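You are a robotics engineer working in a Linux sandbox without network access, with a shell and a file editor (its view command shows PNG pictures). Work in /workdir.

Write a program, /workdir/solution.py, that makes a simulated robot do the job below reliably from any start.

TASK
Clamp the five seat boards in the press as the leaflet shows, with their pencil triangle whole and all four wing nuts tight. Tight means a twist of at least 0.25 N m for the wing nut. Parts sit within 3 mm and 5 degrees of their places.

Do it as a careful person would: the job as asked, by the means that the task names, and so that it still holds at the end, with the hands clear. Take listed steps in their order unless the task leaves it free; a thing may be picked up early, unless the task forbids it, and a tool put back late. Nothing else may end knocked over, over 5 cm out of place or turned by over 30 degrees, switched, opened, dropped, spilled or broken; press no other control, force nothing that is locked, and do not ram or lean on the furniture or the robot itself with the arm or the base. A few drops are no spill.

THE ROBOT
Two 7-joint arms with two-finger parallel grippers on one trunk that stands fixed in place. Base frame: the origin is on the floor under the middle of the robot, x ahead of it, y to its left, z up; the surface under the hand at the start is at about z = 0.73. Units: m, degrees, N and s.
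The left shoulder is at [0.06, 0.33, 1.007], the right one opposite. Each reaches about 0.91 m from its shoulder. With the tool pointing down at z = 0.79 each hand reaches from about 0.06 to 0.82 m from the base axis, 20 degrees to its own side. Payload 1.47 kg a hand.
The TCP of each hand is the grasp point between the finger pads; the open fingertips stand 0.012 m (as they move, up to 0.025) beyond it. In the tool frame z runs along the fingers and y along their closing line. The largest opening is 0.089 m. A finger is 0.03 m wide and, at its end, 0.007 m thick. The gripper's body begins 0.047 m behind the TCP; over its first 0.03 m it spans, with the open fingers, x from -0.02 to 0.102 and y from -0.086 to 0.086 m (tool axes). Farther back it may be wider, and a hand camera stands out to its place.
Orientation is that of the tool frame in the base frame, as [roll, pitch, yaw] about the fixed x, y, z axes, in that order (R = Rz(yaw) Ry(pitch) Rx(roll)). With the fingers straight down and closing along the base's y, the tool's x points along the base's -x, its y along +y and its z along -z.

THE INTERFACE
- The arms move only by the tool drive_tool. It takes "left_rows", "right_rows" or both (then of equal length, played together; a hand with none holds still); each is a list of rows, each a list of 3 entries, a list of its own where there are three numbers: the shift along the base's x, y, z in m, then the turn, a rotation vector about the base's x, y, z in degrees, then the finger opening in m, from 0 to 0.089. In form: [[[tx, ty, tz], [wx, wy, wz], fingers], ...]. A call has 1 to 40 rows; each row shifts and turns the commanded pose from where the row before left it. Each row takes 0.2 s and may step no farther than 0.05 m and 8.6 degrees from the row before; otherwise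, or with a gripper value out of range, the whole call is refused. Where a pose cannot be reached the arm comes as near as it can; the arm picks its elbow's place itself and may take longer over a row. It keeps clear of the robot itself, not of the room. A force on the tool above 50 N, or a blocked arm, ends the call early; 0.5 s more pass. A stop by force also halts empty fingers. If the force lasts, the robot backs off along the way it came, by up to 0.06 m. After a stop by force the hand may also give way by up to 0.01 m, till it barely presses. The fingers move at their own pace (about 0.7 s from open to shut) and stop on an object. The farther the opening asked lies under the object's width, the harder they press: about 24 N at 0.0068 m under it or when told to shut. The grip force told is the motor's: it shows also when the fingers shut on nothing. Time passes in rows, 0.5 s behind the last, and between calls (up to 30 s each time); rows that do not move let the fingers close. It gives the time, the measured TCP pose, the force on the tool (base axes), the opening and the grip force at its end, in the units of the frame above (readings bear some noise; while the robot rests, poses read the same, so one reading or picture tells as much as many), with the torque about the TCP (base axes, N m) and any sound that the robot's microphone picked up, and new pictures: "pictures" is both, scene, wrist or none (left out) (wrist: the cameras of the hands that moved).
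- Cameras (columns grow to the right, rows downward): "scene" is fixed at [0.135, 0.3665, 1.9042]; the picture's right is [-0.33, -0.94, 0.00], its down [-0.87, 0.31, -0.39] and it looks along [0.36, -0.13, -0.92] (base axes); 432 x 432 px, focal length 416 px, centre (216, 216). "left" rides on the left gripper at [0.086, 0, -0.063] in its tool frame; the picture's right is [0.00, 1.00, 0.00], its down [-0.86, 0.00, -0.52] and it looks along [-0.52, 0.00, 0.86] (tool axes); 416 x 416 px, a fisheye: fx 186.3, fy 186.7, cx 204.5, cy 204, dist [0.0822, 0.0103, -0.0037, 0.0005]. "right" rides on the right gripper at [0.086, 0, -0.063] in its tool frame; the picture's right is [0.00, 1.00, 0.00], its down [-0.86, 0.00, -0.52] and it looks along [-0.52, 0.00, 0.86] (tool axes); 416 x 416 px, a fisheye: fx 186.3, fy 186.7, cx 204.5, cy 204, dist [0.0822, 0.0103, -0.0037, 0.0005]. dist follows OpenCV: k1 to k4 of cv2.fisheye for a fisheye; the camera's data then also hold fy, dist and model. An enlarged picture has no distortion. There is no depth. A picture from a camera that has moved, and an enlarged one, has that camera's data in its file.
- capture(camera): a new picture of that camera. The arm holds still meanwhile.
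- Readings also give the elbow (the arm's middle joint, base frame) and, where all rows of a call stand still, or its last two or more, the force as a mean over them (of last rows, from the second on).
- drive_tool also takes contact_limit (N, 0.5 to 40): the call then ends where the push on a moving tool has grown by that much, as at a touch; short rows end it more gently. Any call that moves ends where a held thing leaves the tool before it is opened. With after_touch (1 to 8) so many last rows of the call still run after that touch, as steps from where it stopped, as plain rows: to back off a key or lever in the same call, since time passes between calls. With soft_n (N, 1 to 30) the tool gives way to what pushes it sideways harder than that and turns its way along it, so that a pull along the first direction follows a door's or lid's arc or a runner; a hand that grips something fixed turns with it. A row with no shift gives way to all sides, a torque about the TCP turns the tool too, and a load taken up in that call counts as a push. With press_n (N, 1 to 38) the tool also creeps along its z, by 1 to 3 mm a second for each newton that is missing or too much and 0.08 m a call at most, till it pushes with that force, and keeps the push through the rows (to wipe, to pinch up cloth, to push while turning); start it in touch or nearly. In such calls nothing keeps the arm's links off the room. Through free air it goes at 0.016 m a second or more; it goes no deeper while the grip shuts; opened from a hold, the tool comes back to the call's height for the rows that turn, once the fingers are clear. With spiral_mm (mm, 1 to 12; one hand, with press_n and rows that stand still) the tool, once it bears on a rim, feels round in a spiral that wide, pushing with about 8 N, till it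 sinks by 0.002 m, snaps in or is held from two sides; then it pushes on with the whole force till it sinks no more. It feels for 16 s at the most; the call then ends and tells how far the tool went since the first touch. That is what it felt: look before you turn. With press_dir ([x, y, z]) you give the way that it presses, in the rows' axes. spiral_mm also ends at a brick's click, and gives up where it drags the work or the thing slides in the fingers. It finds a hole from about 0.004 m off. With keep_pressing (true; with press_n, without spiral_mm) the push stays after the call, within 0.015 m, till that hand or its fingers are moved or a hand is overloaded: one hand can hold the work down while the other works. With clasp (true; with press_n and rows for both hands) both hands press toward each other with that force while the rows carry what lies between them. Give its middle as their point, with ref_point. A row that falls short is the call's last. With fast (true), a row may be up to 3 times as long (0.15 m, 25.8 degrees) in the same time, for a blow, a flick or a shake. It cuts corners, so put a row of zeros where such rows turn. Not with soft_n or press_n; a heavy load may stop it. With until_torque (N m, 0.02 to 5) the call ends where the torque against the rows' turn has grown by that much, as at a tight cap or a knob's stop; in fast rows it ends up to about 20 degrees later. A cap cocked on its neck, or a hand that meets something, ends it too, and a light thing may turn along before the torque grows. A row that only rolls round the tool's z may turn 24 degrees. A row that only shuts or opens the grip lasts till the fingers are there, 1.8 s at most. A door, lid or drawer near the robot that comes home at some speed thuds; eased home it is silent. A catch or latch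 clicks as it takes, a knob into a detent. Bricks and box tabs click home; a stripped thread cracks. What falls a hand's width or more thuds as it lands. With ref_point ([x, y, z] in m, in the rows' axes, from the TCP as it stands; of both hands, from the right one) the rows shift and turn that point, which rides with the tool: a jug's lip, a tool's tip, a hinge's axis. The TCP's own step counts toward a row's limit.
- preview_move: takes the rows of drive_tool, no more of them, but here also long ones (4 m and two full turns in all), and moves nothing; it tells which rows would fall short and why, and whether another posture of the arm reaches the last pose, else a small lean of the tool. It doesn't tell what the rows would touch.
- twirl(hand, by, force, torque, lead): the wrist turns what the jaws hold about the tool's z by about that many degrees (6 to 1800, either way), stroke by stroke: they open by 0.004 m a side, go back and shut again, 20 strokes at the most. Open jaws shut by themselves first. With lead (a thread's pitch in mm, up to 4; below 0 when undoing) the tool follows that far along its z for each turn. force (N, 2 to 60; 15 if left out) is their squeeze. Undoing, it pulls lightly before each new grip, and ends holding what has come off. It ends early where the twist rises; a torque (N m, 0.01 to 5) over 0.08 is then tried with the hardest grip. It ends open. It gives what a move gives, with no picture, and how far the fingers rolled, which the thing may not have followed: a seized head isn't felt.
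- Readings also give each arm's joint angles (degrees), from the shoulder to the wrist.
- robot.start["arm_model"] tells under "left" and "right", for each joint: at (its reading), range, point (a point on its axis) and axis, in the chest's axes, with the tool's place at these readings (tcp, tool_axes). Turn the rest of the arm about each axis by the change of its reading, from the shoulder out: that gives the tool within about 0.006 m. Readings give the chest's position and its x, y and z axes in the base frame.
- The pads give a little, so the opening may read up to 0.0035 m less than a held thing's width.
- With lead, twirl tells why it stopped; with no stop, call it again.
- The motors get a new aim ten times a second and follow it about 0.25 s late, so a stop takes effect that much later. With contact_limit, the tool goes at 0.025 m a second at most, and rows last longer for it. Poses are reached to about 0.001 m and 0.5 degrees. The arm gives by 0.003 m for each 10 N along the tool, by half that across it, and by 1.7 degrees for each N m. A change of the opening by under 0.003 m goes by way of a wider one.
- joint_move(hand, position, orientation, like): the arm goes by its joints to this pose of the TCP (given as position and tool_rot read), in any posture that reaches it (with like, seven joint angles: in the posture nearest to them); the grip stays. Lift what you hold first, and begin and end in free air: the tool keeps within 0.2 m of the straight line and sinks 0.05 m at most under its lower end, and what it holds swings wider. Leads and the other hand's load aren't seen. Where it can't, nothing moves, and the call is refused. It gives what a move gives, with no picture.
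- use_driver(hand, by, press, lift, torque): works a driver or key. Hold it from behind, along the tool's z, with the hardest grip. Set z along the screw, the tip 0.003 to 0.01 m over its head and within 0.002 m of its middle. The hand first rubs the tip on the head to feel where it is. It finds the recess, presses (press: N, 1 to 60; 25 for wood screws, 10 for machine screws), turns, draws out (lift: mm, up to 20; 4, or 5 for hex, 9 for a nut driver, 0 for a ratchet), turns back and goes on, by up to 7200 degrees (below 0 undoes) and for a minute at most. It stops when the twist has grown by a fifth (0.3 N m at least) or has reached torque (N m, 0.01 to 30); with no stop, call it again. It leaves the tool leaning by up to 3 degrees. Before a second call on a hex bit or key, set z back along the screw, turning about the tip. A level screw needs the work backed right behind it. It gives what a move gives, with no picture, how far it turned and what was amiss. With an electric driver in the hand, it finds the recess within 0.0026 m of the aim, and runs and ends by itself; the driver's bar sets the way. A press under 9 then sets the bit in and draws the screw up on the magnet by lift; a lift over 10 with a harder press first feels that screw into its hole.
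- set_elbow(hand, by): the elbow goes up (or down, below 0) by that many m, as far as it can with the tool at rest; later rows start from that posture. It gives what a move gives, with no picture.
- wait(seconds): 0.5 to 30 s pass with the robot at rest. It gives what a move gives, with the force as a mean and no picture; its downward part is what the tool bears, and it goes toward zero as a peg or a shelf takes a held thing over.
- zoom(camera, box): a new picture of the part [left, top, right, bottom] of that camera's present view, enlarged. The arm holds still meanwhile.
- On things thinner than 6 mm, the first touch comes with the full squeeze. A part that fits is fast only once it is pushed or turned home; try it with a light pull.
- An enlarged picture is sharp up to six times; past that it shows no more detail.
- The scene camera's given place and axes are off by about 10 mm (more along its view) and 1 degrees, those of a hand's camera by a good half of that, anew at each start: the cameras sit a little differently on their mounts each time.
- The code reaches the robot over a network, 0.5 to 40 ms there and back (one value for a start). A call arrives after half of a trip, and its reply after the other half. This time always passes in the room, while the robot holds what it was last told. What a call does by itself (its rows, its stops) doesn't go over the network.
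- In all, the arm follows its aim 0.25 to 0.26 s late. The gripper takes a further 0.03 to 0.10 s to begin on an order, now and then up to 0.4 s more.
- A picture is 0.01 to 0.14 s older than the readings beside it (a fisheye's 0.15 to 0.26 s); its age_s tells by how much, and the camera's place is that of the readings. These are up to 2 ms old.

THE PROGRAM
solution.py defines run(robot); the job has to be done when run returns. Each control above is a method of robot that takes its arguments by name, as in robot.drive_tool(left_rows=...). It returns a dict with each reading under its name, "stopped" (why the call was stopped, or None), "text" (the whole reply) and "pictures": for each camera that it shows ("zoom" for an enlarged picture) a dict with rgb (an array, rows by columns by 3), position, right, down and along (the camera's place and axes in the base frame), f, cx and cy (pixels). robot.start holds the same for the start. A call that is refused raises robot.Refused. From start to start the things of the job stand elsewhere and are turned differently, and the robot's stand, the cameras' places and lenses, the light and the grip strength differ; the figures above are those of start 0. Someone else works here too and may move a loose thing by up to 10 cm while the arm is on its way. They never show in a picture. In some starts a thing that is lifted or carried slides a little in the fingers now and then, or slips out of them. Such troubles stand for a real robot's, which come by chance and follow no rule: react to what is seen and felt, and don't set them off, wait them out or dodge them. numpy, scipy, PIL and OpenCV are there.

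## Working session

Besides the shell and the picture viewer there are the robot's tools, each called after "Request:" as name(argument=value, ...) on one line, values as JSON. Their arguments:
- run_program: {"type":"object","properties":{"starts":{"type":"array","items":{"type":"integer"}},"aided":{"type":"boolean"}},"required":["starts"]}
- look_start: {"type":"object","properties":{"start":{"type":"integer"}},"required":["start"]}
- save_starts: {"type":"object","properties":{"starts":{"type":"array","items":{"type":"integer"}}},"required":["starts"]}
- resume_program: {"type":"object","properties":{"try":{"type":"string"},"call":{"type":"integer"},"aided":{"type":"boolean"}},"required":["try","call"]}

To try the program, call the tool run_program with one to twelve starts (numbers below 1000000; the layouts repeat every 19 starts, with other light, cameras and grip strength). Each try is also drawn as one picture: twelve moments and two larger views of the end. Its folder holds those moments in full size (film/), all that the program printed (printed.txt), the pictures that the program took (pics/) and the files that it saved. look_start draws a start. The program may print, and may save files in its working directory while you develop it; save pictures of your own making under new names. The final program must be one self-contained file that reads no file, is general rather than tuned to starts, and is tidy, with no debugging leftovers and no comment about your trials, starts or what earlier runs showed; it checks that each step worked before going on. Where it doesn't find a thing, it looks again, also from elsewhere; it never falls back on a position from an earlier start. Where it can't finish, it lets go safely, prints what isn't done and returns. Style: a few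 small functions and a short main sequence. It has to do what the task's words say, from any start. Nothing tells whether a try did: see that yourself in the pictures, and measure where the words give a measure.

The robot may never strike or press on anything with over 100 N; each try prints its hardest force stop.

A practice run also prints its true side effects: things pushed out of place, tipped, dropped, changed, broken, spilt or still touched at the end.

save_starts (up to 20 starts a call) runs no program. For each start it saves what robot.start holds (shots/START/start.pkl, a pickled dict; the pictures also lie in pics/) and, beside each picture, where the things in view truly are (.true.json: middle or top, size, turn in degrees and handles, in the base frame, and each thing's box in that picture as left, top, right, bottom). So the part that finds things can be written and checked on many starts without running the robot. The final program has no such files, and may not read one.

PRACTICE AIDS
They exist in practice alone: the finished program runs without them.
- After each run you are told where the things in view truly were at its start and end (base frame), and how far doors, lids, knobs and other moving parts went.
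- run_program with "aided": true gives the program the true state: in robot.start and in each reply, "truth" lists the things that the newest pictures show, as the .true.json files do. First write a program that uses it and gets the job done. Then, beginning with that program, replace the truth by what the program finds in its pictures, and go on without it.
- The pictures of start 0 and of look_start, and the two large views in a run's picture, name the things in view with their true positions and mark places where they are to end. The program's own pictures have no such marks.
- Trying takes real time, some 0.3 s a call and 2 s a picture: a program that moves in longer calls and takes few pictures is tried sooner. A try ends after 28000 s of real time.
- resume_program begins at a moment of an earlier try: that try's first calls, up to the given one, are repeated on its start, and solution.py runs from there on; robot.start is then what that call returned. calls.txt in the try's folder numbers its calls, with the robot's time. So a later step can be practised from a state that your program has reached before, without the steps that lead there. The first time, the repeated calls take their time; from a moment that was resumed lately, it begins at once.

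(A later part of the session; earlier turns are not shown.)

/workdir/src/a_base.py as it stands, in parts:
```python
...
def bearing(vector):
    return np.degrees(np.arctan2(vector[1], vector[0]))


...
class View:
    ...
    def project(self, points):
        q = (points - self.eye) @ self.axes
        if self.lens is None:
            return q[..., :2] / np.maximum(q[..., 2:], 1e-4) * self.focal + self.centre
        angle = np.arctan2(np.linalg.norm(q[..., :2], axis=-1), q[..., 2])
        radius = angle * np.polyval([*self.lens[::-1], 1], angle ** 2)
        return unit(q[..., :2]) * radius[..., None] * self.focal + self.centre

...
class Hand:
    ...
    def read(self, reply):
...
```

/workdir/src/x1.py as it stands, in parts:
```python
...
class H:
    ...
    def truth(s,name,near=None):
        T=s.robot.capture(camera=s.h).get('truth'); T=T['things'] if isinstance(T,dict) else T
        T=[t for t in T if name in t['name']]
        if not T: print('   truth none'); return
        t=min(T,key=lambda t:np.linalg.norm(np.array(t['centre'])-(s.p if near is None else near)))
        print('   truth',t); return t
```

```bash
cd /workdir && ls -la . src runs | head -80 && cat src/a_base.py
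```

```text
.:
total 2820
drwxr-xr-x  7 agent agent    4096 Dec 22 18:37 .
drwxr-xr-x 22 root  root     4096 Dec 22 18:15 ..
-rw-r--r--  1 agent agent    1646 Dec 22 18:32 cal1.py
-rw-r--r--  1 agent agent    1634 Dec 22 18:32 cal2.py
-rw-r--r--  1 agent agent    3422 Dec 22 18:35 cal3.py
-rw-r--r--  1 agent agent    1848 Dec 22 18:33 dev.py
-rw-r--r--  1 agent agent     184 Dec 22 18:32 fix4.npy
-rw-r--r--  1 agent agent  876774 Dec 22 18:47 m.png
-rw-r--r--  1 agent agent 1928083 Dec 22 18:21 m2.png
-rw-r--r--  1 agent agent     678 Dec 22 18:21 mont.py
drwxr-xr-x  2 agent agent    4096 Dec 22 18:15 pics
drwxr-xr-x 20 agent agent    4096 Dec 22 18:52 runs
drwxr-xr-x 21 agent agent    4096 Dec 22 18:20 shots
-rw-r--r--  1 agent agent     468 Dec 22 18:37 show.py
-rw-r--r--  1 agent agent   13934 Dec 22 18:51 solution.py
drwxr-xr-x  2 agent agent    4096 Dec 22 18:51 src
drwxr-xr-x  3 agent agent    4096 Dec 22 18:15 start0
-rw-r--r--  1 agent agent     288 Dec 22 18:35 z4.npy

runs:
total 80
drwxr-xr-x 20 agent agent 4096 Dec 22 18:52 .
drwxr-xr-x  7 agent agent 4096 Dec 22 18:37 ..
drwxr-xr-x  4 agent agent 4096 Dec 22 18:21 002_start0
drwxr-xr-x  4 agent agent 4096 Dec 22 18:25 003_start0
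drwxr-xr-x  4 agent agent 4096 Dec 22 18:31 004_start0
drwxr-xr-x  4 agent agent 4096 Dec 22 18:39 005_start0
drwxr-xr-x  4 agent agent 4096 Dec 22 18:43 006_start0
drwxr-xr-x  4 agent agent 4096 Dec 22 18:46 007_start0
drwxr-xr-x  4 agent agent 4096 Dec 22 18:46 007_start1
drwxr-xr-x  4 agent agent 4096 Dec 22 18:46 007_start14
drwxr-xr-x  4 agent agent 4096 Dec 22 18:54 008_start11
drwxr-xr-x  4 agent agent 4096 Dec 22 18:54 008_start13
drwxr-xr-x  4 agent agent 4096 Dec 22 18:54 008_start16
drwxr-xr-x  4 agent agent 4096 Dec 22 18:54 008_start17
drwxr-xr-x  4 agent agent 4096 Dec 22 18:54 008_start21
drwxr-xr-x  4 agent agent 4096 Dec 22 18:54 008_start25
drwxr-xr-x  4 agent agent 4096 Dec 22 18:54 008_start27
drwxr-xr-x  4 agent agent 4096 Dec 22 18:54 008_start33
drwxr-xr-x  4 agent agent 4096 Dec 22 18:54 008_start4
drwxr-xr-x  4 agent agent 4096 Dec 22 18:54 008_start7

src:
total 28
drwxr-xr-x 2 agent agent  4096 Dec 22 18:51 .
drwxr-xr-x 7 agent agent  4096 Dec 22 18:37 ..
-rw-r--r-- 1 agent agent 11663 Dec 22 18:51 a_base.py
-rw-r--r-- 1 agent agent  2522 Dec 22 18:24 x0.py
-rw-r--r-- 1 agent agent  3967 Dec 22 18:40 x1.py
"""Clamp five seat boards in the press: boards, wedge, bars, washers, wing nuts.

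Units are metres, degrees and newtons, in the robot's base frame. A part's frame has its
origin in the middle of its foot, x along its length and z up.
"""
import itertools

import cv2
import numpy as np
from scipy.ndimage import gaussian_filter1d
from scipy.optimize import least_squares
from scipy.spatial.transform import Rotation

TABLE = 0.73
X, Y, Z = np.eye(3)

# The press, in its own frame: x away from the robot, y to the left, z up from the table.
PLATE = (0.246, 0.350)
TRAY = (0.222, 0.250)
FLOOR, RIM, RIM_WIDTH, STUD_TOP = 0.020, 0.032, 0.012, 0.085
STUDS = [(x, y) for x in (0.075, -0.075) for y in (0.152, -0.152)]
PITCH = 0.00125

# The arm and the hand.
ARM_SPAN, WRIST_BACK, WRIST_ASIDE = 0.642, 0.247, 0.076
WIDE_OPEN = 0.089


class Trouble(Exception):
    """A step went wrong in a way that a fresh look and another try may mend."""


# ---------------------------------------------------------------- geometry

def turn(axis, degrees=1.0):
    return Rotation.from_rotvec(np.multiply(axis, degrees), degrees=True).as_matrix()


def turn_between(start, end):
    return Rotation.from_matrix(end @ start.T).as_rotvec(degrees=True)


def wrap(degrees, period=360):
    return (degrees + period / 2) % period - period / 2


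def bearing(vector):
    return np.degrees(np.arctan2(vector[1], vector[0]))


def unit(vector):
    return vector / (np.linalg.norm(vector, axis=-1, keepdims=True) + 1e-12)


class Pose:
    """A rigid frame. `a @ b` chains two frames; `a(points)` maps points out of a frame."""

    def __init__(self, p=(0, 0, 0), R=np.eye(3)):
        self.p, self.R = np.array(p, float), R

    def __matmul__(self, other):
        return Pose(self(other.p), self.R @ other.R)

    def __call__(self, points):
        return np.asarray(points) @ self.R.T + self.p

    def inverse(self):
        return Pose(-self.p @ self.R, self.R.T)

    def shifted(self, by):
        return Pose(self.p + by, self.R)

    def turned(self, R, about):
        return Pose(about + R @ (self.p - about), R @ self.R)

    @property
    def yaw(self):
        return bearing(self.R[:, 0])


def flat(x, y, z=TABLE, yaw=0.0):
    return Pose((x, y, z), turn(Z, yaw))


def tool_axes(heading, lean=(0, 0, 0)):
    """Fingers down with the camera towards `heading`, then leant by a level rotation vector."""
    return turn(lean) @ turn(Z, heading) @ turn(X, 180)


def heading_and_lean(R):
    axis = np.cross(-Z, R[:, 2])
    lean = unit(axis) * np.degrees(np.arctan2(np.linalg.norm(axis), -R[2, 2]))
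    return bearing(turn(-lean) @ R[:, 0]), lean


class Box:
    def __init__(self, pose, low, high):
        low, high = np.minimum(low, high), np.maximum(low, high)
        self.pose, self.half = pose @ Pose((low + high) / 2), (high - low) / 2

    def local(self, points):
        return (points - self.pose.p) @ self.pose.R

    def distance(self, points):
        outside = np.abs(self.local(points)) - self.half
        return np.linalg.norm(np.maximum(outside, 0), axis=-1) + np.minimum(outside.max(-1), 0)

    def hides(self, eye, points, margin=0.0):
        eye, half = self.local(eye), self.half + margin
        step = self.local(points) - eye + 1e-12
        a, b = (-half - eye) / step, (half - eye) / step
        return np.maximum(np.minimum(a, b).max(-1), 0) < np.minimum(np.maximum(a, b).min(-1), 1)

    def points(self, spacing):
        axes = [np.linspace(-h, h, int(2 * h / spacing) + 2) for h in self.half]
        grid = np.stack(np.meshgrid(*axes), -1).reshape(-1, 3)
        return self.pose(grid[(np.abs(grid) > self.half - 1e-9).any(1)])


def fingertip(opening):
    """How far the fingertips stand beyond the TCP."""
    return np.interp(opening, (0, 0.02, 0.035, 0.05, 0.07, 0.089),
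                     (0.0243, 0.0248, 0.0242, 0.0225, 0.0183, 0.012))


def hand_boxes(pose, opening):
    """Finger pads, finger backs and knuckles, then the body, its back box and the camera."""
    tip, gap = fingertip(opening), opening / 2
    finger = [((-0.016, gap, tip - 0.04), (0.016, gap + 0.007, tip)),
              ((-0.013, gap, tip - 0.055), (0.013, gap + 0.015, tip - 0.010)),
              ((-0.009, gap, -0.09), (0.009, 0.058 + 0.65 * gap, tip - 0.055))]
    sides = [np.multiply(box, (1, side, 1)) for box in finger for side in (1, -1)]
    rest = [((-0.027, -0.053, -0.09), (0.027, 0.053, -0.046)),
            ((-0.058, -0.053, -0.20), (0.04, 0.053, -0.083)),
            ((0.075, -0.014, -0.10), (0.112, 0.014, -0.058))]
    return [Box(pose, *box) for box in sides + rest]


# ---------------------------------------------------------------- pictures

class View:
    """A hand camera's picture. `mount` holds the camera's lever from the TCP and its twist."""

    def __init__(self, picture, hand):
        self.rgb = picture["rgb"]
        self.focal = np.array([picture["f"], picture.get("fy", picture["f"])])
        self.centre = np.array([picture["cx"], picture["cy"]]) - 0.25
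        self.lens = picture["dist"] if picture.get("model") == "fisheye" else None
        self.given = camera_axes(picture)
        self.tool, self.opening = hand.pose, hand.width
        self.mount(hand.mount)

    def mount(self, mount):
        self.eye = self.tool.p + self.given @ mount[:3]
        self.axes = self.given @ Rotation.from_rotvec(mount[3:]).as_matrix()

    def project(self, points):
        q = (points - self.eye) @ self.axes
        if self.lens is None:
            return q[..., :2] / np.maximum(q[..., 2:], 1e-4) * self.focal + self.centre
        angle = np.arctan2(np.linalg.norm(q[..., :2], axis=-1), q[..., 2])
        radius = angle * np.polyval([*self.lens[::-1], 1], angle ** 2)
        return unit(q[..., :2]) * radius[..., None] * self.focal + self.centre

    def sees(self, points, boxes=()):
        """Which points lie in the picture, hidden neither by the hand nor by `boxes`."""
        pixels = self.project(points)
        seen = ((pixels > 2) & (pixels < len(self.rgb) - 3)).all(-1)
        seen &= unit(points - self.eye) @ self.axes[:, 2] > 0.48
        for box in hand_boxes(self.tool, self.opening)[:7] + list(boxes):
            seen &= ~box.hides(self.eye, points, 0.0015)
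        return seen

    def sample(self, points):
        pixels = self.project(points).astype(np.float32)
        return cv2.remap(self.rgb, pixels[..., 0], pixels[..., 1], cv2.INTER_LINEAR)


def camera_axes(picture):
    axes = np.array([picture["right"], picture["down"], picture["along"]]).T
    return Rotation.from_matrix(axes).as_matrix()


# ---------------------------------------------------------------- one arm

class Hand:
    def __init__(self, robot, name):
        self.robot, self.name = robot, name
        self.side = 1 if name == "left" else -1
        start = robot.start
        self.shoulder = np.add(start["arm_model"][name]["point"][0], start["chest position"])
        self.heading = 0.0
        self.read(start)
        self.heading += 360 * round((self.arm_bearing(self.pose.p) - self.heading
                                     + self.side * start[name + "_joint angles"][6]) / 360)
        self.aim, self.opening = self.pose, WIDE_OPEN
        picture = start["pictures"][name]
        self.mount = np.r_[(picture["position"] - self.pose.p) @ camera_axes(picture), 0, 0, 0]
        self.lens, self.lens_tool = View(picture, self), self.pose

    def read(self, reply):
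        angles = reply[self.name + "_tool_rot"]
        self.pose = Pose(reply[self.name + "_position"],
                         Rotation.from_euler("xyz", angles, degrees=True).as_matrix())
        self.heading += wrap(heading_and_lean(self.pose.R)[0] - self.heading)
        self.width = reply[self.name + "_width"]
        self.force = np.array(reply[self.name + "_ft_force"])
        self.torque = np.array(reply[self.name + "_wrist_torque"])
        self.stopped = reply["stopped"]

    def arm_bearing(self, point):
        return bearing(point - self.shoulder)

    def stretch(self, pose):
        """The distance from the shoulder to the wrist that this pose of the tool asks for."""
        arm = pose.p - self.shoulder
        along = arm @ pose.R[:, 2]
        aside = np.linalg.norm(arm - along * pose.R[:, 2])
        return np.hypot(aside - WRIST_ASIDE, along - WRIST_BACK)

    def reaches(self, pose):
        twist = wrap(heading_and_lean(pose.R)[0] - self.arm_bearing(pose.p))
        return 0.2 < self.stretch(pose) < ARM_SPAN and abs(twist) < 150

    def path(self, start, heading, goal, step=0.045):
        """Poses a row apart from start to goal, turning the way that the wrist's joint allows."""
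        arm = self.arm_bearing(goal.p)
        lean, (end_heading, end_lean) = heading_and_lean(start.R)[1], heading_and_lean(goal.R)
        spin = wrap(end_heading - heading)
        if abs(spin) > 5:
            spin = arm + wrap(end_heading - arm) - heading
        rows = int(max(np.linalg.norm(goal.p - start.p) / step,
                       np.hypot(spin, np.linalg.norm(end_lean - lean)) / 7.5) - 1e-6) + 1
        return [Pose(start.p + (goal.p - start.p) * s,
                     tool_axes(heading + spin * s, lean + (end_lean - lean) * s))
                for s in np.arange(1, rows + 1) / rows]

    def route(self, *goals, step=0.045):
        poses, heading = [self.aim], self.heading
        for goal in goals:
            for pose in self.path(poses[-1], heading, goal, step):
                heading += wrap(heading_and_lean(pose.R)[0] - heading)
                poses.append(pose)
        return poses[1:]

    def drive(self, poses, openings=None, **options):
        """Play the poses as rows. Returns whether all of them ran."""
        openings = openings or [self.opening] * len(poses)
        for first in range(0, len(poses), 40):
            rows, headings = [], []
            for pose, opening in zip(poses[first:first + 40], openings[first:first + 40]):
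                spin = turn_between(self.aim.R, pose.R)
                rows.append([(pose.p - self.aim.p).round(6).tolist(), spin.round(4).tolist(),
                             float(opening)])
                self.aim, self.opening = pose, opening
            reply = self.robot.drive_tool(**{self.name + "_rows": rows}, **options)
            self.read(reply)
            joint = self.side * reply[self.name + "_joint angles"][6]
            self.heading += 360 * round((self.arm_bearing(self.pose.p) + joint - self.heading) / 360)
            if self.stopped or "press_n" in options:
                self.aim = self.pose
            if self.stopped:
                return False
        return True

    def move(self, *goals, opening=None):
        if opening is not None:
            self.opening = opening
        poses = self.route(*goals)
        if not self.drive(poses + poses[-1:]):
            raise Trouble(f"the {self.name} hand was stopped: {self.stopped}")

    def capture(self):
        return View(self.robot.capture(camera=self.name)["pictures"][self.name], self)

    def zoom(self, points, margin=12):
        """An enlarged picture around the given points."""
        self.lens.mount(self.mount)
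        pixels = self.lens.project(self.lens_tool(self.pose.inverse()(np.atleast_2d(points))))
        size = len(self.lens.rgb)
        low, high = np.clip([pixels.min(0), pixels.max(0)], 25, size - 25)
        half = np.clip((high - low).max() / 2 + margin, 32, 135)
        middle = np.clip((low + high) / 2, half, size - half)
        box = np.r_[middle - half, middle + half].round(1).tolist()
        return View(self.robot.zoom(camera=self.name, box=box)["pictures"]["zoom"], self)
```

```bash
cd /workdir && tail -n +$(( $(wc -l < src/a_base.py) + 1 )) solution.py && cat cal3.py && cat mont.py
```

```text
import pickle
LOG=[]
def keep(tag,h,v):
    d=dict(v.__dict__); d['tool']=(v.tool.p,v.tool.R); d['mount0']=h.mount.copy(); d['hand']=h.name; d['tag']=tag; LOG.append(d); return v
def view_pose(h,spot,heading,dist,lean=0,across=0):
    out=turn(Z,h.arm_bearing(spot))
    for l in range(lean,60,5):
        R=tool_axes(h.arm_bearing(spot)+heading,out@[across,-l,0])
        look=R@turn(Y,-12)@Z
        pose=Pose(spot-dist*look-R@[0.086,0,-0.063],R)
        if h.stretch(pose)<ARM_SPAN-0.01: return pose
def run(robot):
    L,R=Hand(robot,'left'),Hand(robot,'right')
    T=robot.start['truth']; T=T['things'] if isinstance(T,dict) else T
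    for h in (R,L): h.move(Pose((0.36,0.48*h.side,1.02),tool_axes(0)))
    L.move(view_pose(L,np.array([0.64,0.1,TABLE]),15,0.4)); v=keep('press',L,L.capture())
    g=np.stack(np.meshgrid(np.arange(0.4,0.9,0.002),np.arange(-0.3,0.5,0.002),[0.755]),-1)[:,:,0]
    f=np.log(v.sample(g).astype(np.float32)+8); u=f[...,0]-f[...,1]; b=f[...,2]-f[...,1]
    u0=np.percentile(u,15); b0=np.median(b[u<u0+0.05])
    m=(np.clip((u-u0-0.1)/0.2,0,1)*(b-b0>-0.15)*v.sees(g)).astype(np.float32)
    s=cv2.blur(m,(123,175))*1.35-cv2.blur(m,(135,187))
    C=g[np.unravel_index(np.argmax(s),s.shape)].copy(); C[2]=TABLE; print(C)
    for h in (L,R):
        for heading,lean,across,dist in ((-110,0,0,0.3),(-35,20,15,0.34),(35,0,-12,0.27),(110,10,0,0.32)):
            h.move(view_pose(h,C+0.03*Z,-heading*h.side,dist,lean,across)); keep('cal',h,h.capture())
            for x,y in STUDS: keep('stud',h,h.zoom(C+[[x,y,STUD_TOP],[x*1.5,y*0.85,RIM]],20))
        for x,y in (((0.78,0.5),(0.45,0.42)) if h is L else ((0.78,-0.28),(0.45,-0.25))):
            h.move(view_pose(h,np.array([x,y,TABLE]),0,0.38)); keep('survey',h,h.capture())
            T=robot.capture(camera=h.name)['truth']; T=T['things'] if isinstance(T,dict) else T
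            LOG[-1]['truth']=T
            for t in T:
                c=np.array(t['centre'])
                if np.linalg.norm(c[:2]-[x,y])<0.23 and abs(c[0]-x)<0.19:
                    keep('part',h,h.zoom(flat(*c,t['yaw'])(np.array(list(itertools.product((-.5,.5),repeat=3)))*t['size']))); LOG[-1]['thing']=t
        h.move(Pose((0.36,0.48*h.side,1.02),tool_axes(0)))
    pickle.dump((C,LOG),open('log.pkl','wb'))
from dev import *
from scipy.ndimage import gaussian_filter1d
def find_edges(v,A,B,reach):
    a,b=v.project(A),v.project(B); t=b-a
    n=np.stack([-t[:,1],t[:,0]],1)/(np.linalg.norm(t,axis=1)[:,None]+1e-9)
    K=int(np.clip(reach*v.f/np.median(np.linalg.norm(A-v.t,axis=1)),3,60)*2)+4
    o=np.arange(-K,K+1)*0.5; s=np.linspace(0,1,12)
    P=(a[:,None,None]+t[:,None,None]*s[:,None,None]+n[:,None,None]*o[:,None]).astype(np.float32)
    ok=((P>1)&(P<v.rgb.shape[0]-2)).all((1,2,3))
    P=P.reshape(-1,len(o),2)
    prof=cv2.remap(np.sqrt(v.rgb.astype(np.float32)),P[...,0],P[...,1],cv2.INTER_LINEAR).reshape(len(A),len(s),len(o),3).mean(1)
    g=np.linalg.norm(gaussian_filter1d(prof,2.0,axis=1,order=1,mode='nearest'),axis=2)
    k=np.argmax((g*np.exp(-0.7*(o/o[-1])**2))[:,1:-1],1)+1; i=np.arange(len(A))
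    for _ in range(2): k=np.clip(k+(g[i,k+1]>g[i,k])-1*(g[i,k-1]>g[i,k]),1,len(o)-2)
    l,c,r=g[i,k-1],g[i,k],g[i,k+1]
    ok&=(c>=l)&(c>=r)&(c>0.04)
    d=o[k]+0.5*0.5*(l-r)/np.minimum(l-2*c+r,-1e-9)
    return (a+b)/2+n*d[:,None],n,c,ok
def seg(p,q,n):
    s=np.linspace(0.04,0.96,n+1)[:,None]; X=np.array(p)+(np.array(q)-p)*s
    return X[:-1],X[1:]
def circ(c,r,n):
    a=np.arange(n)*2*np.pi/n; u=np.stack([np.cos(a),np.sin(a),0*a],1); t=np.stack([-np.sin(a),np.cos(a),0*a],1)*r*0.2
    return c+r*u-t,c+r*u+t
names='a b w zr zb hl sx sy zs rs'.split()
G0=np.array([0.1115,0.126,0.012,0.76,0.748,0.175,0.075,0.152,0.813,0.0035])
def model(G,pose):
    a,b,w,zr,zb,hl,sx,sy,zs,rs=G; E=[]
    for s in (-1,1):
        E+=[seg([s*a,-b,zr],[s*a,b,zr],12),seg([-a,s*b,zr],[a,s*b,zr],12),seg([s*(a+w),-b,zr],[s*(a+w),b,zr],12),seg([-a,s*(b+w),zr],[a,s*(b+w),zr],12),seg([-a,s*hl,zb],[a,s*hl,zb],12)]
    for s in (-1,1):
        for t in (-1,1): E.append(circ(np.array([s*sx,t*sy,zs]),rs,12))
    R=Rot.from_euler('z',pose[2]).as_matrix()
    return [np.concatenate([e[k] for e in E])@R.T+[pose[0],pose[1],0] for k in (0,1)]
if __name__=='__main__':
    L=pickle.load(open('runs/004_start0/log.pkl','rb'))
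    x=np.load('fix4.npy')
    V=[View(l[2],x) for l in L[:30]]
    # stud height by triangulation
    for k in (0,2,3,4):
        v=V[5*k+2]
        px={0:(37,71),2:None,3:(77,235),4:(90,186)}[k]
        if px: 
            X=np.array([0.74+(200-px[1])*0.00025,0.35+(200-px[0])*0.00025,0.748]); d=X-v.t; S=np.array([0.7208,0.3475]); lam=(S-v.t[:2])@d[:2]/(d[:2]@d[:2]); zs=v.t[2]+lam*d[2]; print(zs)
    G0[8]=zs
    z=np.concatenate([x[:6],[0.6461,0.195,0],G0,[0]])
    for reach in (0.002,0.0015,0.001):
        A,B=model(z[9:19],z[6:9]); obs=[]
        for v in V: v.set(z[:6]); obs.append(find_edges(v,A,B,reach))
        def res(z,full=False):
            A,B=model(z[9:19],z[6:9]); X=(A+B)/2; out=[]
            for v,(q,n,c,ok) in zip(V,obs):
                v.set(z[:6]); e=((v.project(X)+z[19]-q)*n).sum(1)*np.linalg.norm(X-v.t,axis=1)/v.f*1000
                out.append(np.where(ok,e,np.nan) if full else e[ok])
            return np.array(out) if full else np.concatenate(out)
        s=least_squares(res,z,loss='cauchy',f_scale=0.2,x_scale=[1e-3]*19+[0.3]); z=s.x
        print(len(s.fun),np.median(abs(s.fun)),z[:6]*1000,z[6:9],dict(zip(names,z[9:19].round(5).tolist())),z[19])
    E=res(z,True).reshape(6,5,14,12)
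    import warnings;warnings.simplefilter('ignore')
    print(np.nanmedian(E[:,1:],axis=(1,3)).round(2)); print(np.nanmedian(E[:,:1],axis=(1,3)).round(2))
    np.save('z4.npy',z)
import sys
from PIL import Image, ImageDraw
def mont(files,out,cols=2,scale=1.0,label=True):
    ims=[Image.open(f).convert('RGB') for f in files]
    ims=[i.resize((int(i.width*scale),int(i.height*scale)),Image.LANCZOS) for i in ims]
    w=max(i.width for i in ims);h=max(i.height for i in ims)
    rows=(len(ims)+cols-1)//cols
    M=Image.new('RGB',(w*cols,h*rows))
    for k,i in enumerate(ims):
        M.paste(i,((k%cols)*w,(k//cols)*h))
        if label: ImageDraw.Draw(M).text(((k%cols)*w+2,(k//cols)*h+2),'/'.join(files[k].split('/')[-3:]),fill=(255,0,255))
    M.save(out)
if __name__=='__main__':
    mont(sys.argv[4:],sys.argv[1],int(sys.argv[2]),float(sys.argv[3]))
```

View /workdir/start0/pics/000_scene.png

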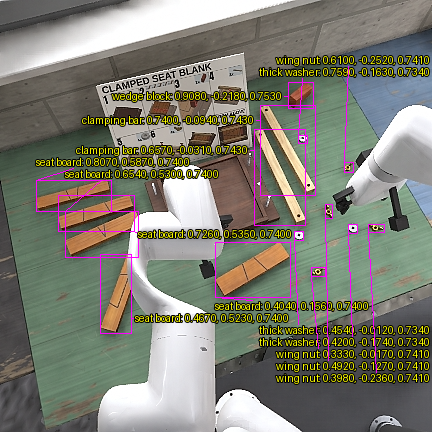

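```bash
cd /workdir && cat > off.py <<'EOF'
import pickle, sys, glob, time
import numpy as np, cv2
from PIL import Image
np.set_printoptions(precision=4, suppress=True, linewidth=160)
def build(parts):
    src=''.join(open(f'/workdir/src/{p}.py').read()+'\n\n' for p in parts)
    return src
def load(run, ns):
    C,LOG=pickle.load(open(f'/workdir/runs/{run}/log.pkl','rb'))
    V=[]
    for d in LOG:
        v=ns['View'].__new__(ns['View']); v.__dict__.update(d); v.tool=ns['Pose'](*d['tool']); V.append(v)
    return C,V
def grid(ims,cols,out='m.png',size=None):
    if size: ims=[cv2.resize(i,(size,size),interpolation=cv2.INTER_AREA) for i in ims]
    h=max(i.shape[0] for i in ims); w=max(i.shape[1] for i in ims)
    M=np.zeros((h*((len(ims)+cols-1)//cols),w*cols,3),np.uint8)
    for k,i in enumerate(ims):
        if i.ndim==2: i=np.dstack([i]*3)
        M[(k//cols)*h:(k//cols)*h+i.shape[0],(k%cols)*w:(k%cols)*w+i.shape[1]]=i
    Image.fromarray(M).save(out)
RUNS=[f'008_start{s}' for s in (4,7,11,13,16,17,21,25,27,33)]
EOF
python -c "
from off import *
exec(build(['a_base']))
C,V=load(RUNS[0],globals())
print([(v.tag,v.hand,v.rgb.shape[0]) for v in V])
grid([v.rgb for v in V[:21]],5,size=300)
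"
```

```text
[('press', 'left', 416), ('cal', 'left', 416), ('stud', 'left', 416), ('stud', 'left', 416), ('stud', 'left', 416), ('stud', 'left', 416), ('cal', 'left', 416), ('stud', 'left', 416), ('stud', 'left', 416), ('stud', 'left', 416), ('stud', 'left', 416), ('cal', 'left', 416), ('stud', 'left', 416), ('stud', 'left', 416), ('stud', 'left', 416), ('stud', 'left', 416), ('cal', 'left', 416), ('stud', 'left', 416), ('stud', 'left', 416), ('stud', 'left', 416), ('stud', 'left', 416), ('survey', 'left', 416), ('part', 'left', 416), ('part', 'left', 416), ('part', 'left', 416), ('survey', 'left', 416), ('part', 'left', 416), ('part', 'left', 416), ('cal', 'right', 416), ('stud', 'right', 416), ('stud', 'right', 416), ('stud', 'right', 416), ('stud', 'right', 416), ('cal', 'right', 416), ('stud', 'right', 416), ('stud', 'right', 416), ('stud', 'right', 416), ('stud', 'right', 416), ('cal', 'right', 416), ('stud', 'right', 416), ('stud', 'right', 416), ('stud', 'right', 416), ('stud', 'right', 416), ('cal', 'right', 416), ('stud', 'right', 416), ('stud', 'right', 416), ('stud', 'right', 416), ('stud', 'right', 416), ('survey', 'right', 416), ('part', 'right', 416), ('part', 'right', 416), ('part', 'right', 416), ('part', 'right', 416), ('part', 'right', 416), ('part', 'right', 416), ('part', 'right', 416), ('survey', 'right', 416), ('part', 'right', 416), ('part', 'right', 416), ('part', 'right', 416), ('part', 'right', 416), ('part', 'right', 416)]
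```

View /workdir/m.png

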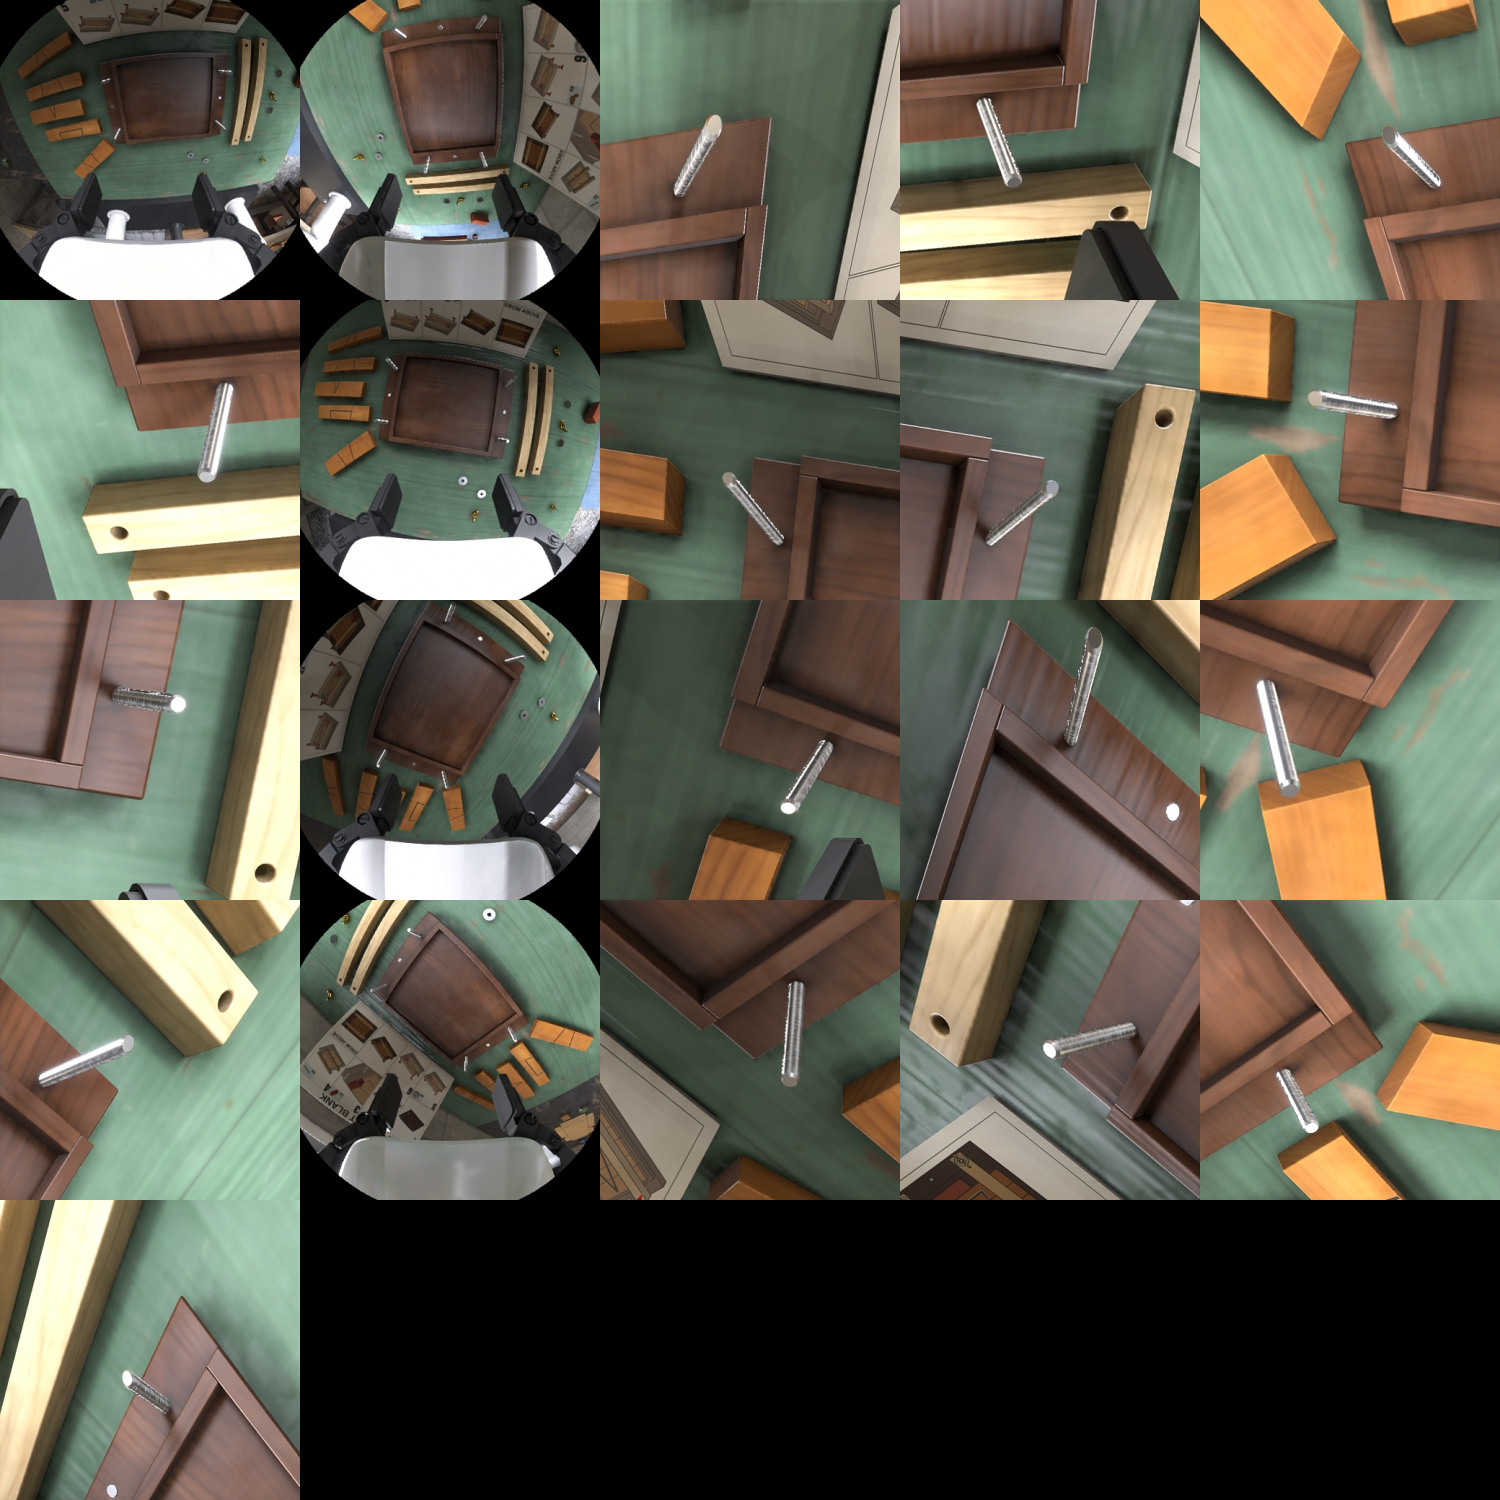

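```bash
cd /workdir && python -c "
from off import *
exec(build(['a_base']))
C,V=load(RUNS[0],globals())
grid([v.rgb for v in V if v.tag in ('survey','part')],6,size=280)
for v in V:
  if v.tag=='survey': print(v.truth[:2]); break
"
```

```text
[{'name': 'seat board', 'centre': [0.659, 0.411, 0.74], 'size': [0.048, 0.22, 0.02], 'yaw': 0.0, 'tilt': 0, 'foot_top_z': [0.73, 0.75]}, {'name': 'seat board', 'centre': [0.839, 0.398, 0.74], 'size': [0.036, 0.22, 0.02], 'yaw': -168.0, 'tilt': 0, 'foot_top_z': [0.73, 0.75]}]
```

View /workdir/m.png

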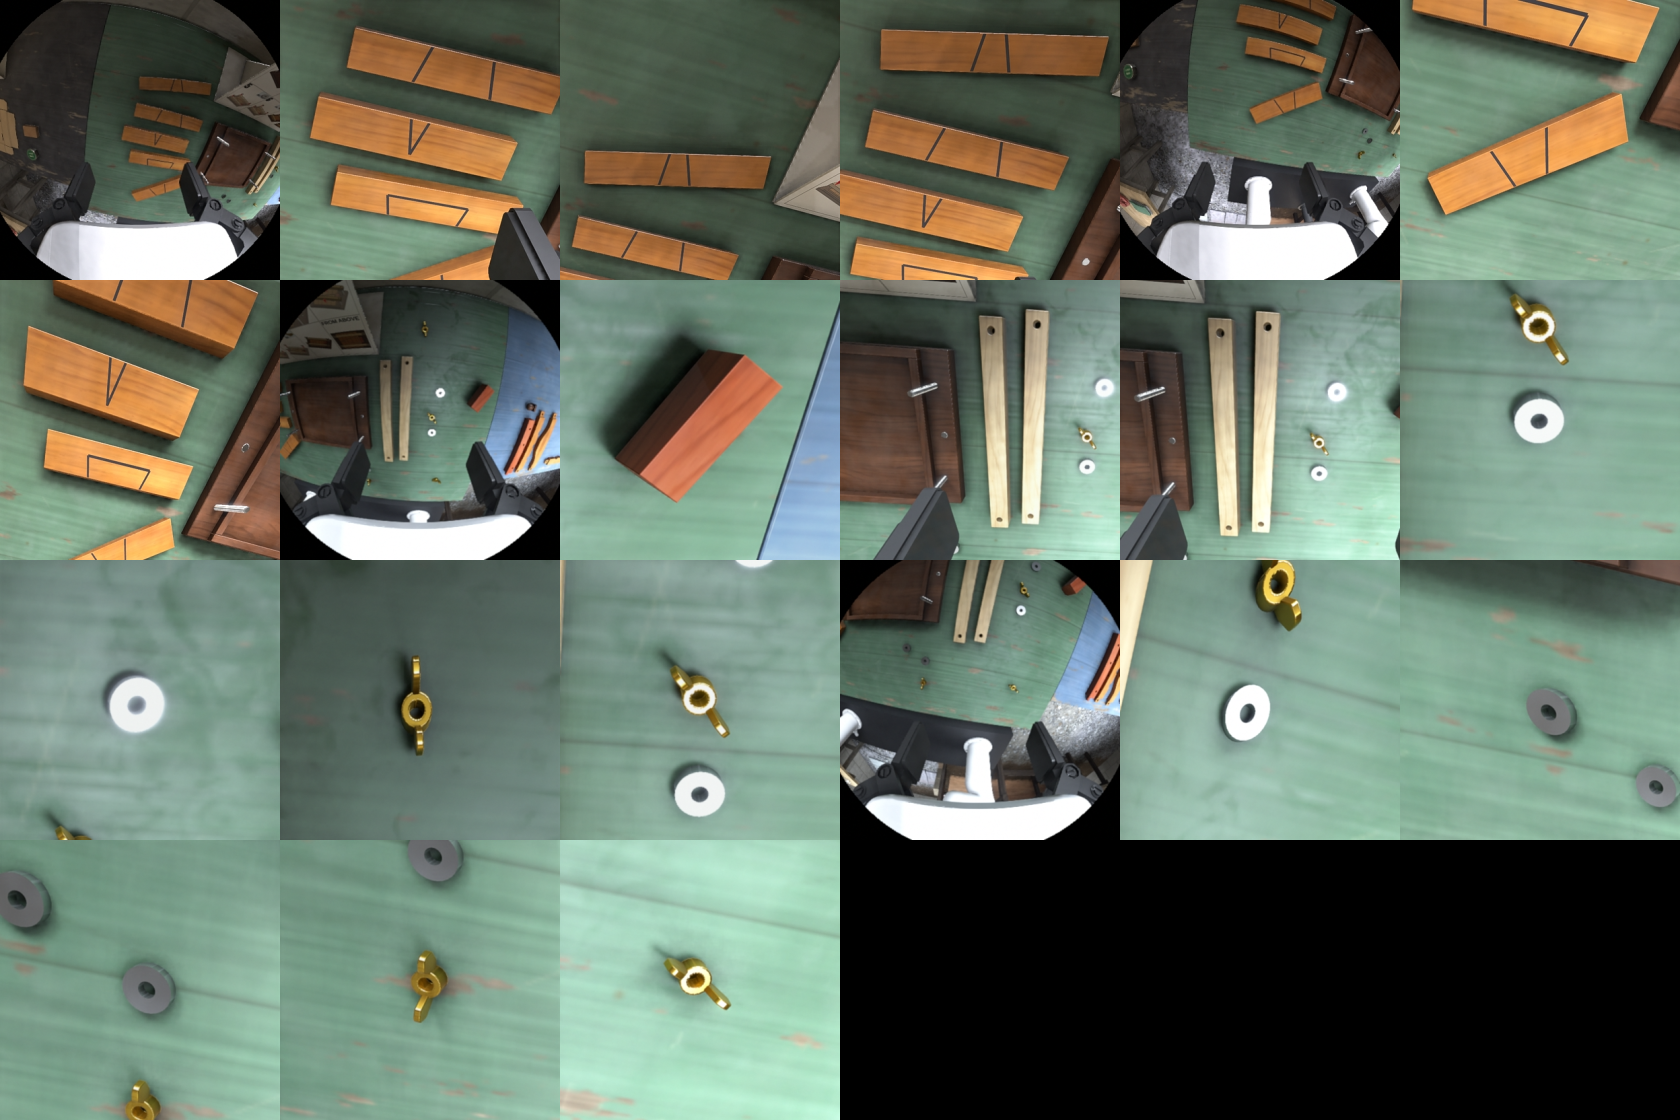

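```bash
cd /workdir && python -c "
from off import *
exec(build(['a_base']))
ims=[]
for r in RUNS:
    C,V=load(r,globals())
    for v in V:
        if v.tag=='part' and v.thing['name'] in('wing nut','wedge block'):
            d=np.array(v.thing['centre'])-v.eye; tilt=np.degrees(np.arccos(-d[2]/np.linalg.norm(d))); side=abs(np.sin(np.radians(bearing(d)-v.thing['yaw'])))
            ims.append((v.thing['name'],tilt*side,tilt*(1-side),v))
def crop(v,h):
    c=v.project(np.array(v.thing['centre'])); s=h*v.focal[0]/np.linalg.norm(v.eye-v.thing['centre'])
    M=np.array([[200/s,0,200-c[0]*200/s],[0,200/s,200-c[1]*200/s]]); return cv2.warpAffine(v.rgb,M,(400,400),flags=cv2.INTER_CUBIC)
N=sorted([i for i in ims if i[0]=='wing nut'],key=lambda i:-i[1])
W=sorted([i for i in ims if i[0]!='wing nut'],key=lambda i:-i[2])
print([round(i[1]) for i in N[:4]],[round(i[2]) for i in W[:4]],W[0][3].thing)
grid([crop(i[3],0.035) for i in N[:4]]+[crop(i[3],0.065) for i in W[:4]],4)
"; ls runs/005_start0/pics runs/006_start0/pics | head -80
```

```text
[26, 24, 21, 21] [23, 22, 14, 12] {'name': 'wedge block', 'centre': [0.732, -0.469, 0.753], 'size': [0.03, 0.08, 0.046], 'yaw': 59.0, 'tilt': 0, 'foot_top_z': [0.73, 0.776]}
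runs/005_start0/pics:
000_left.json
000_left.png
000_right.json
000_right.png
000_scene.json
000_scene.png
007_left.json
007_left.png
011_left.json
011_left.png
015_left.json
015_left.png
018_left.json
018_left.png
022_left.json
022_left.png
026_left.json
026_left.png
029_zoom.json
029_zoom.png
031_zoom.json
031_zoom.png
034_zoom.json
034_zoom.png
036_left.json
036_left.png
037_zoom.json
037_zoom.png
042_zoom.json
042_zoom.png
043_left.json
043_left.png
045_zoom.json
045_zoom.png
046_left.json
046_left.png
049_left.json
049_left.png
051_left.json
051_left.png
053_left.json
053_left.png
056_left.json
056_left.png
057_zoom.json
057_zoom.png
059_left.json
059_left.png
060_zoom.json
060_zoom.png

runs/006_start0/pics:
063_zoom.json
063_zoom.png
066_left.json
066_left.png
067_zoom.json
067_zoom.png
070_left.json
070_left.png
071_zoom.json
071_zoom.png
074_left.json
074_left.png
075_zoom.json
075_zoom.png
```

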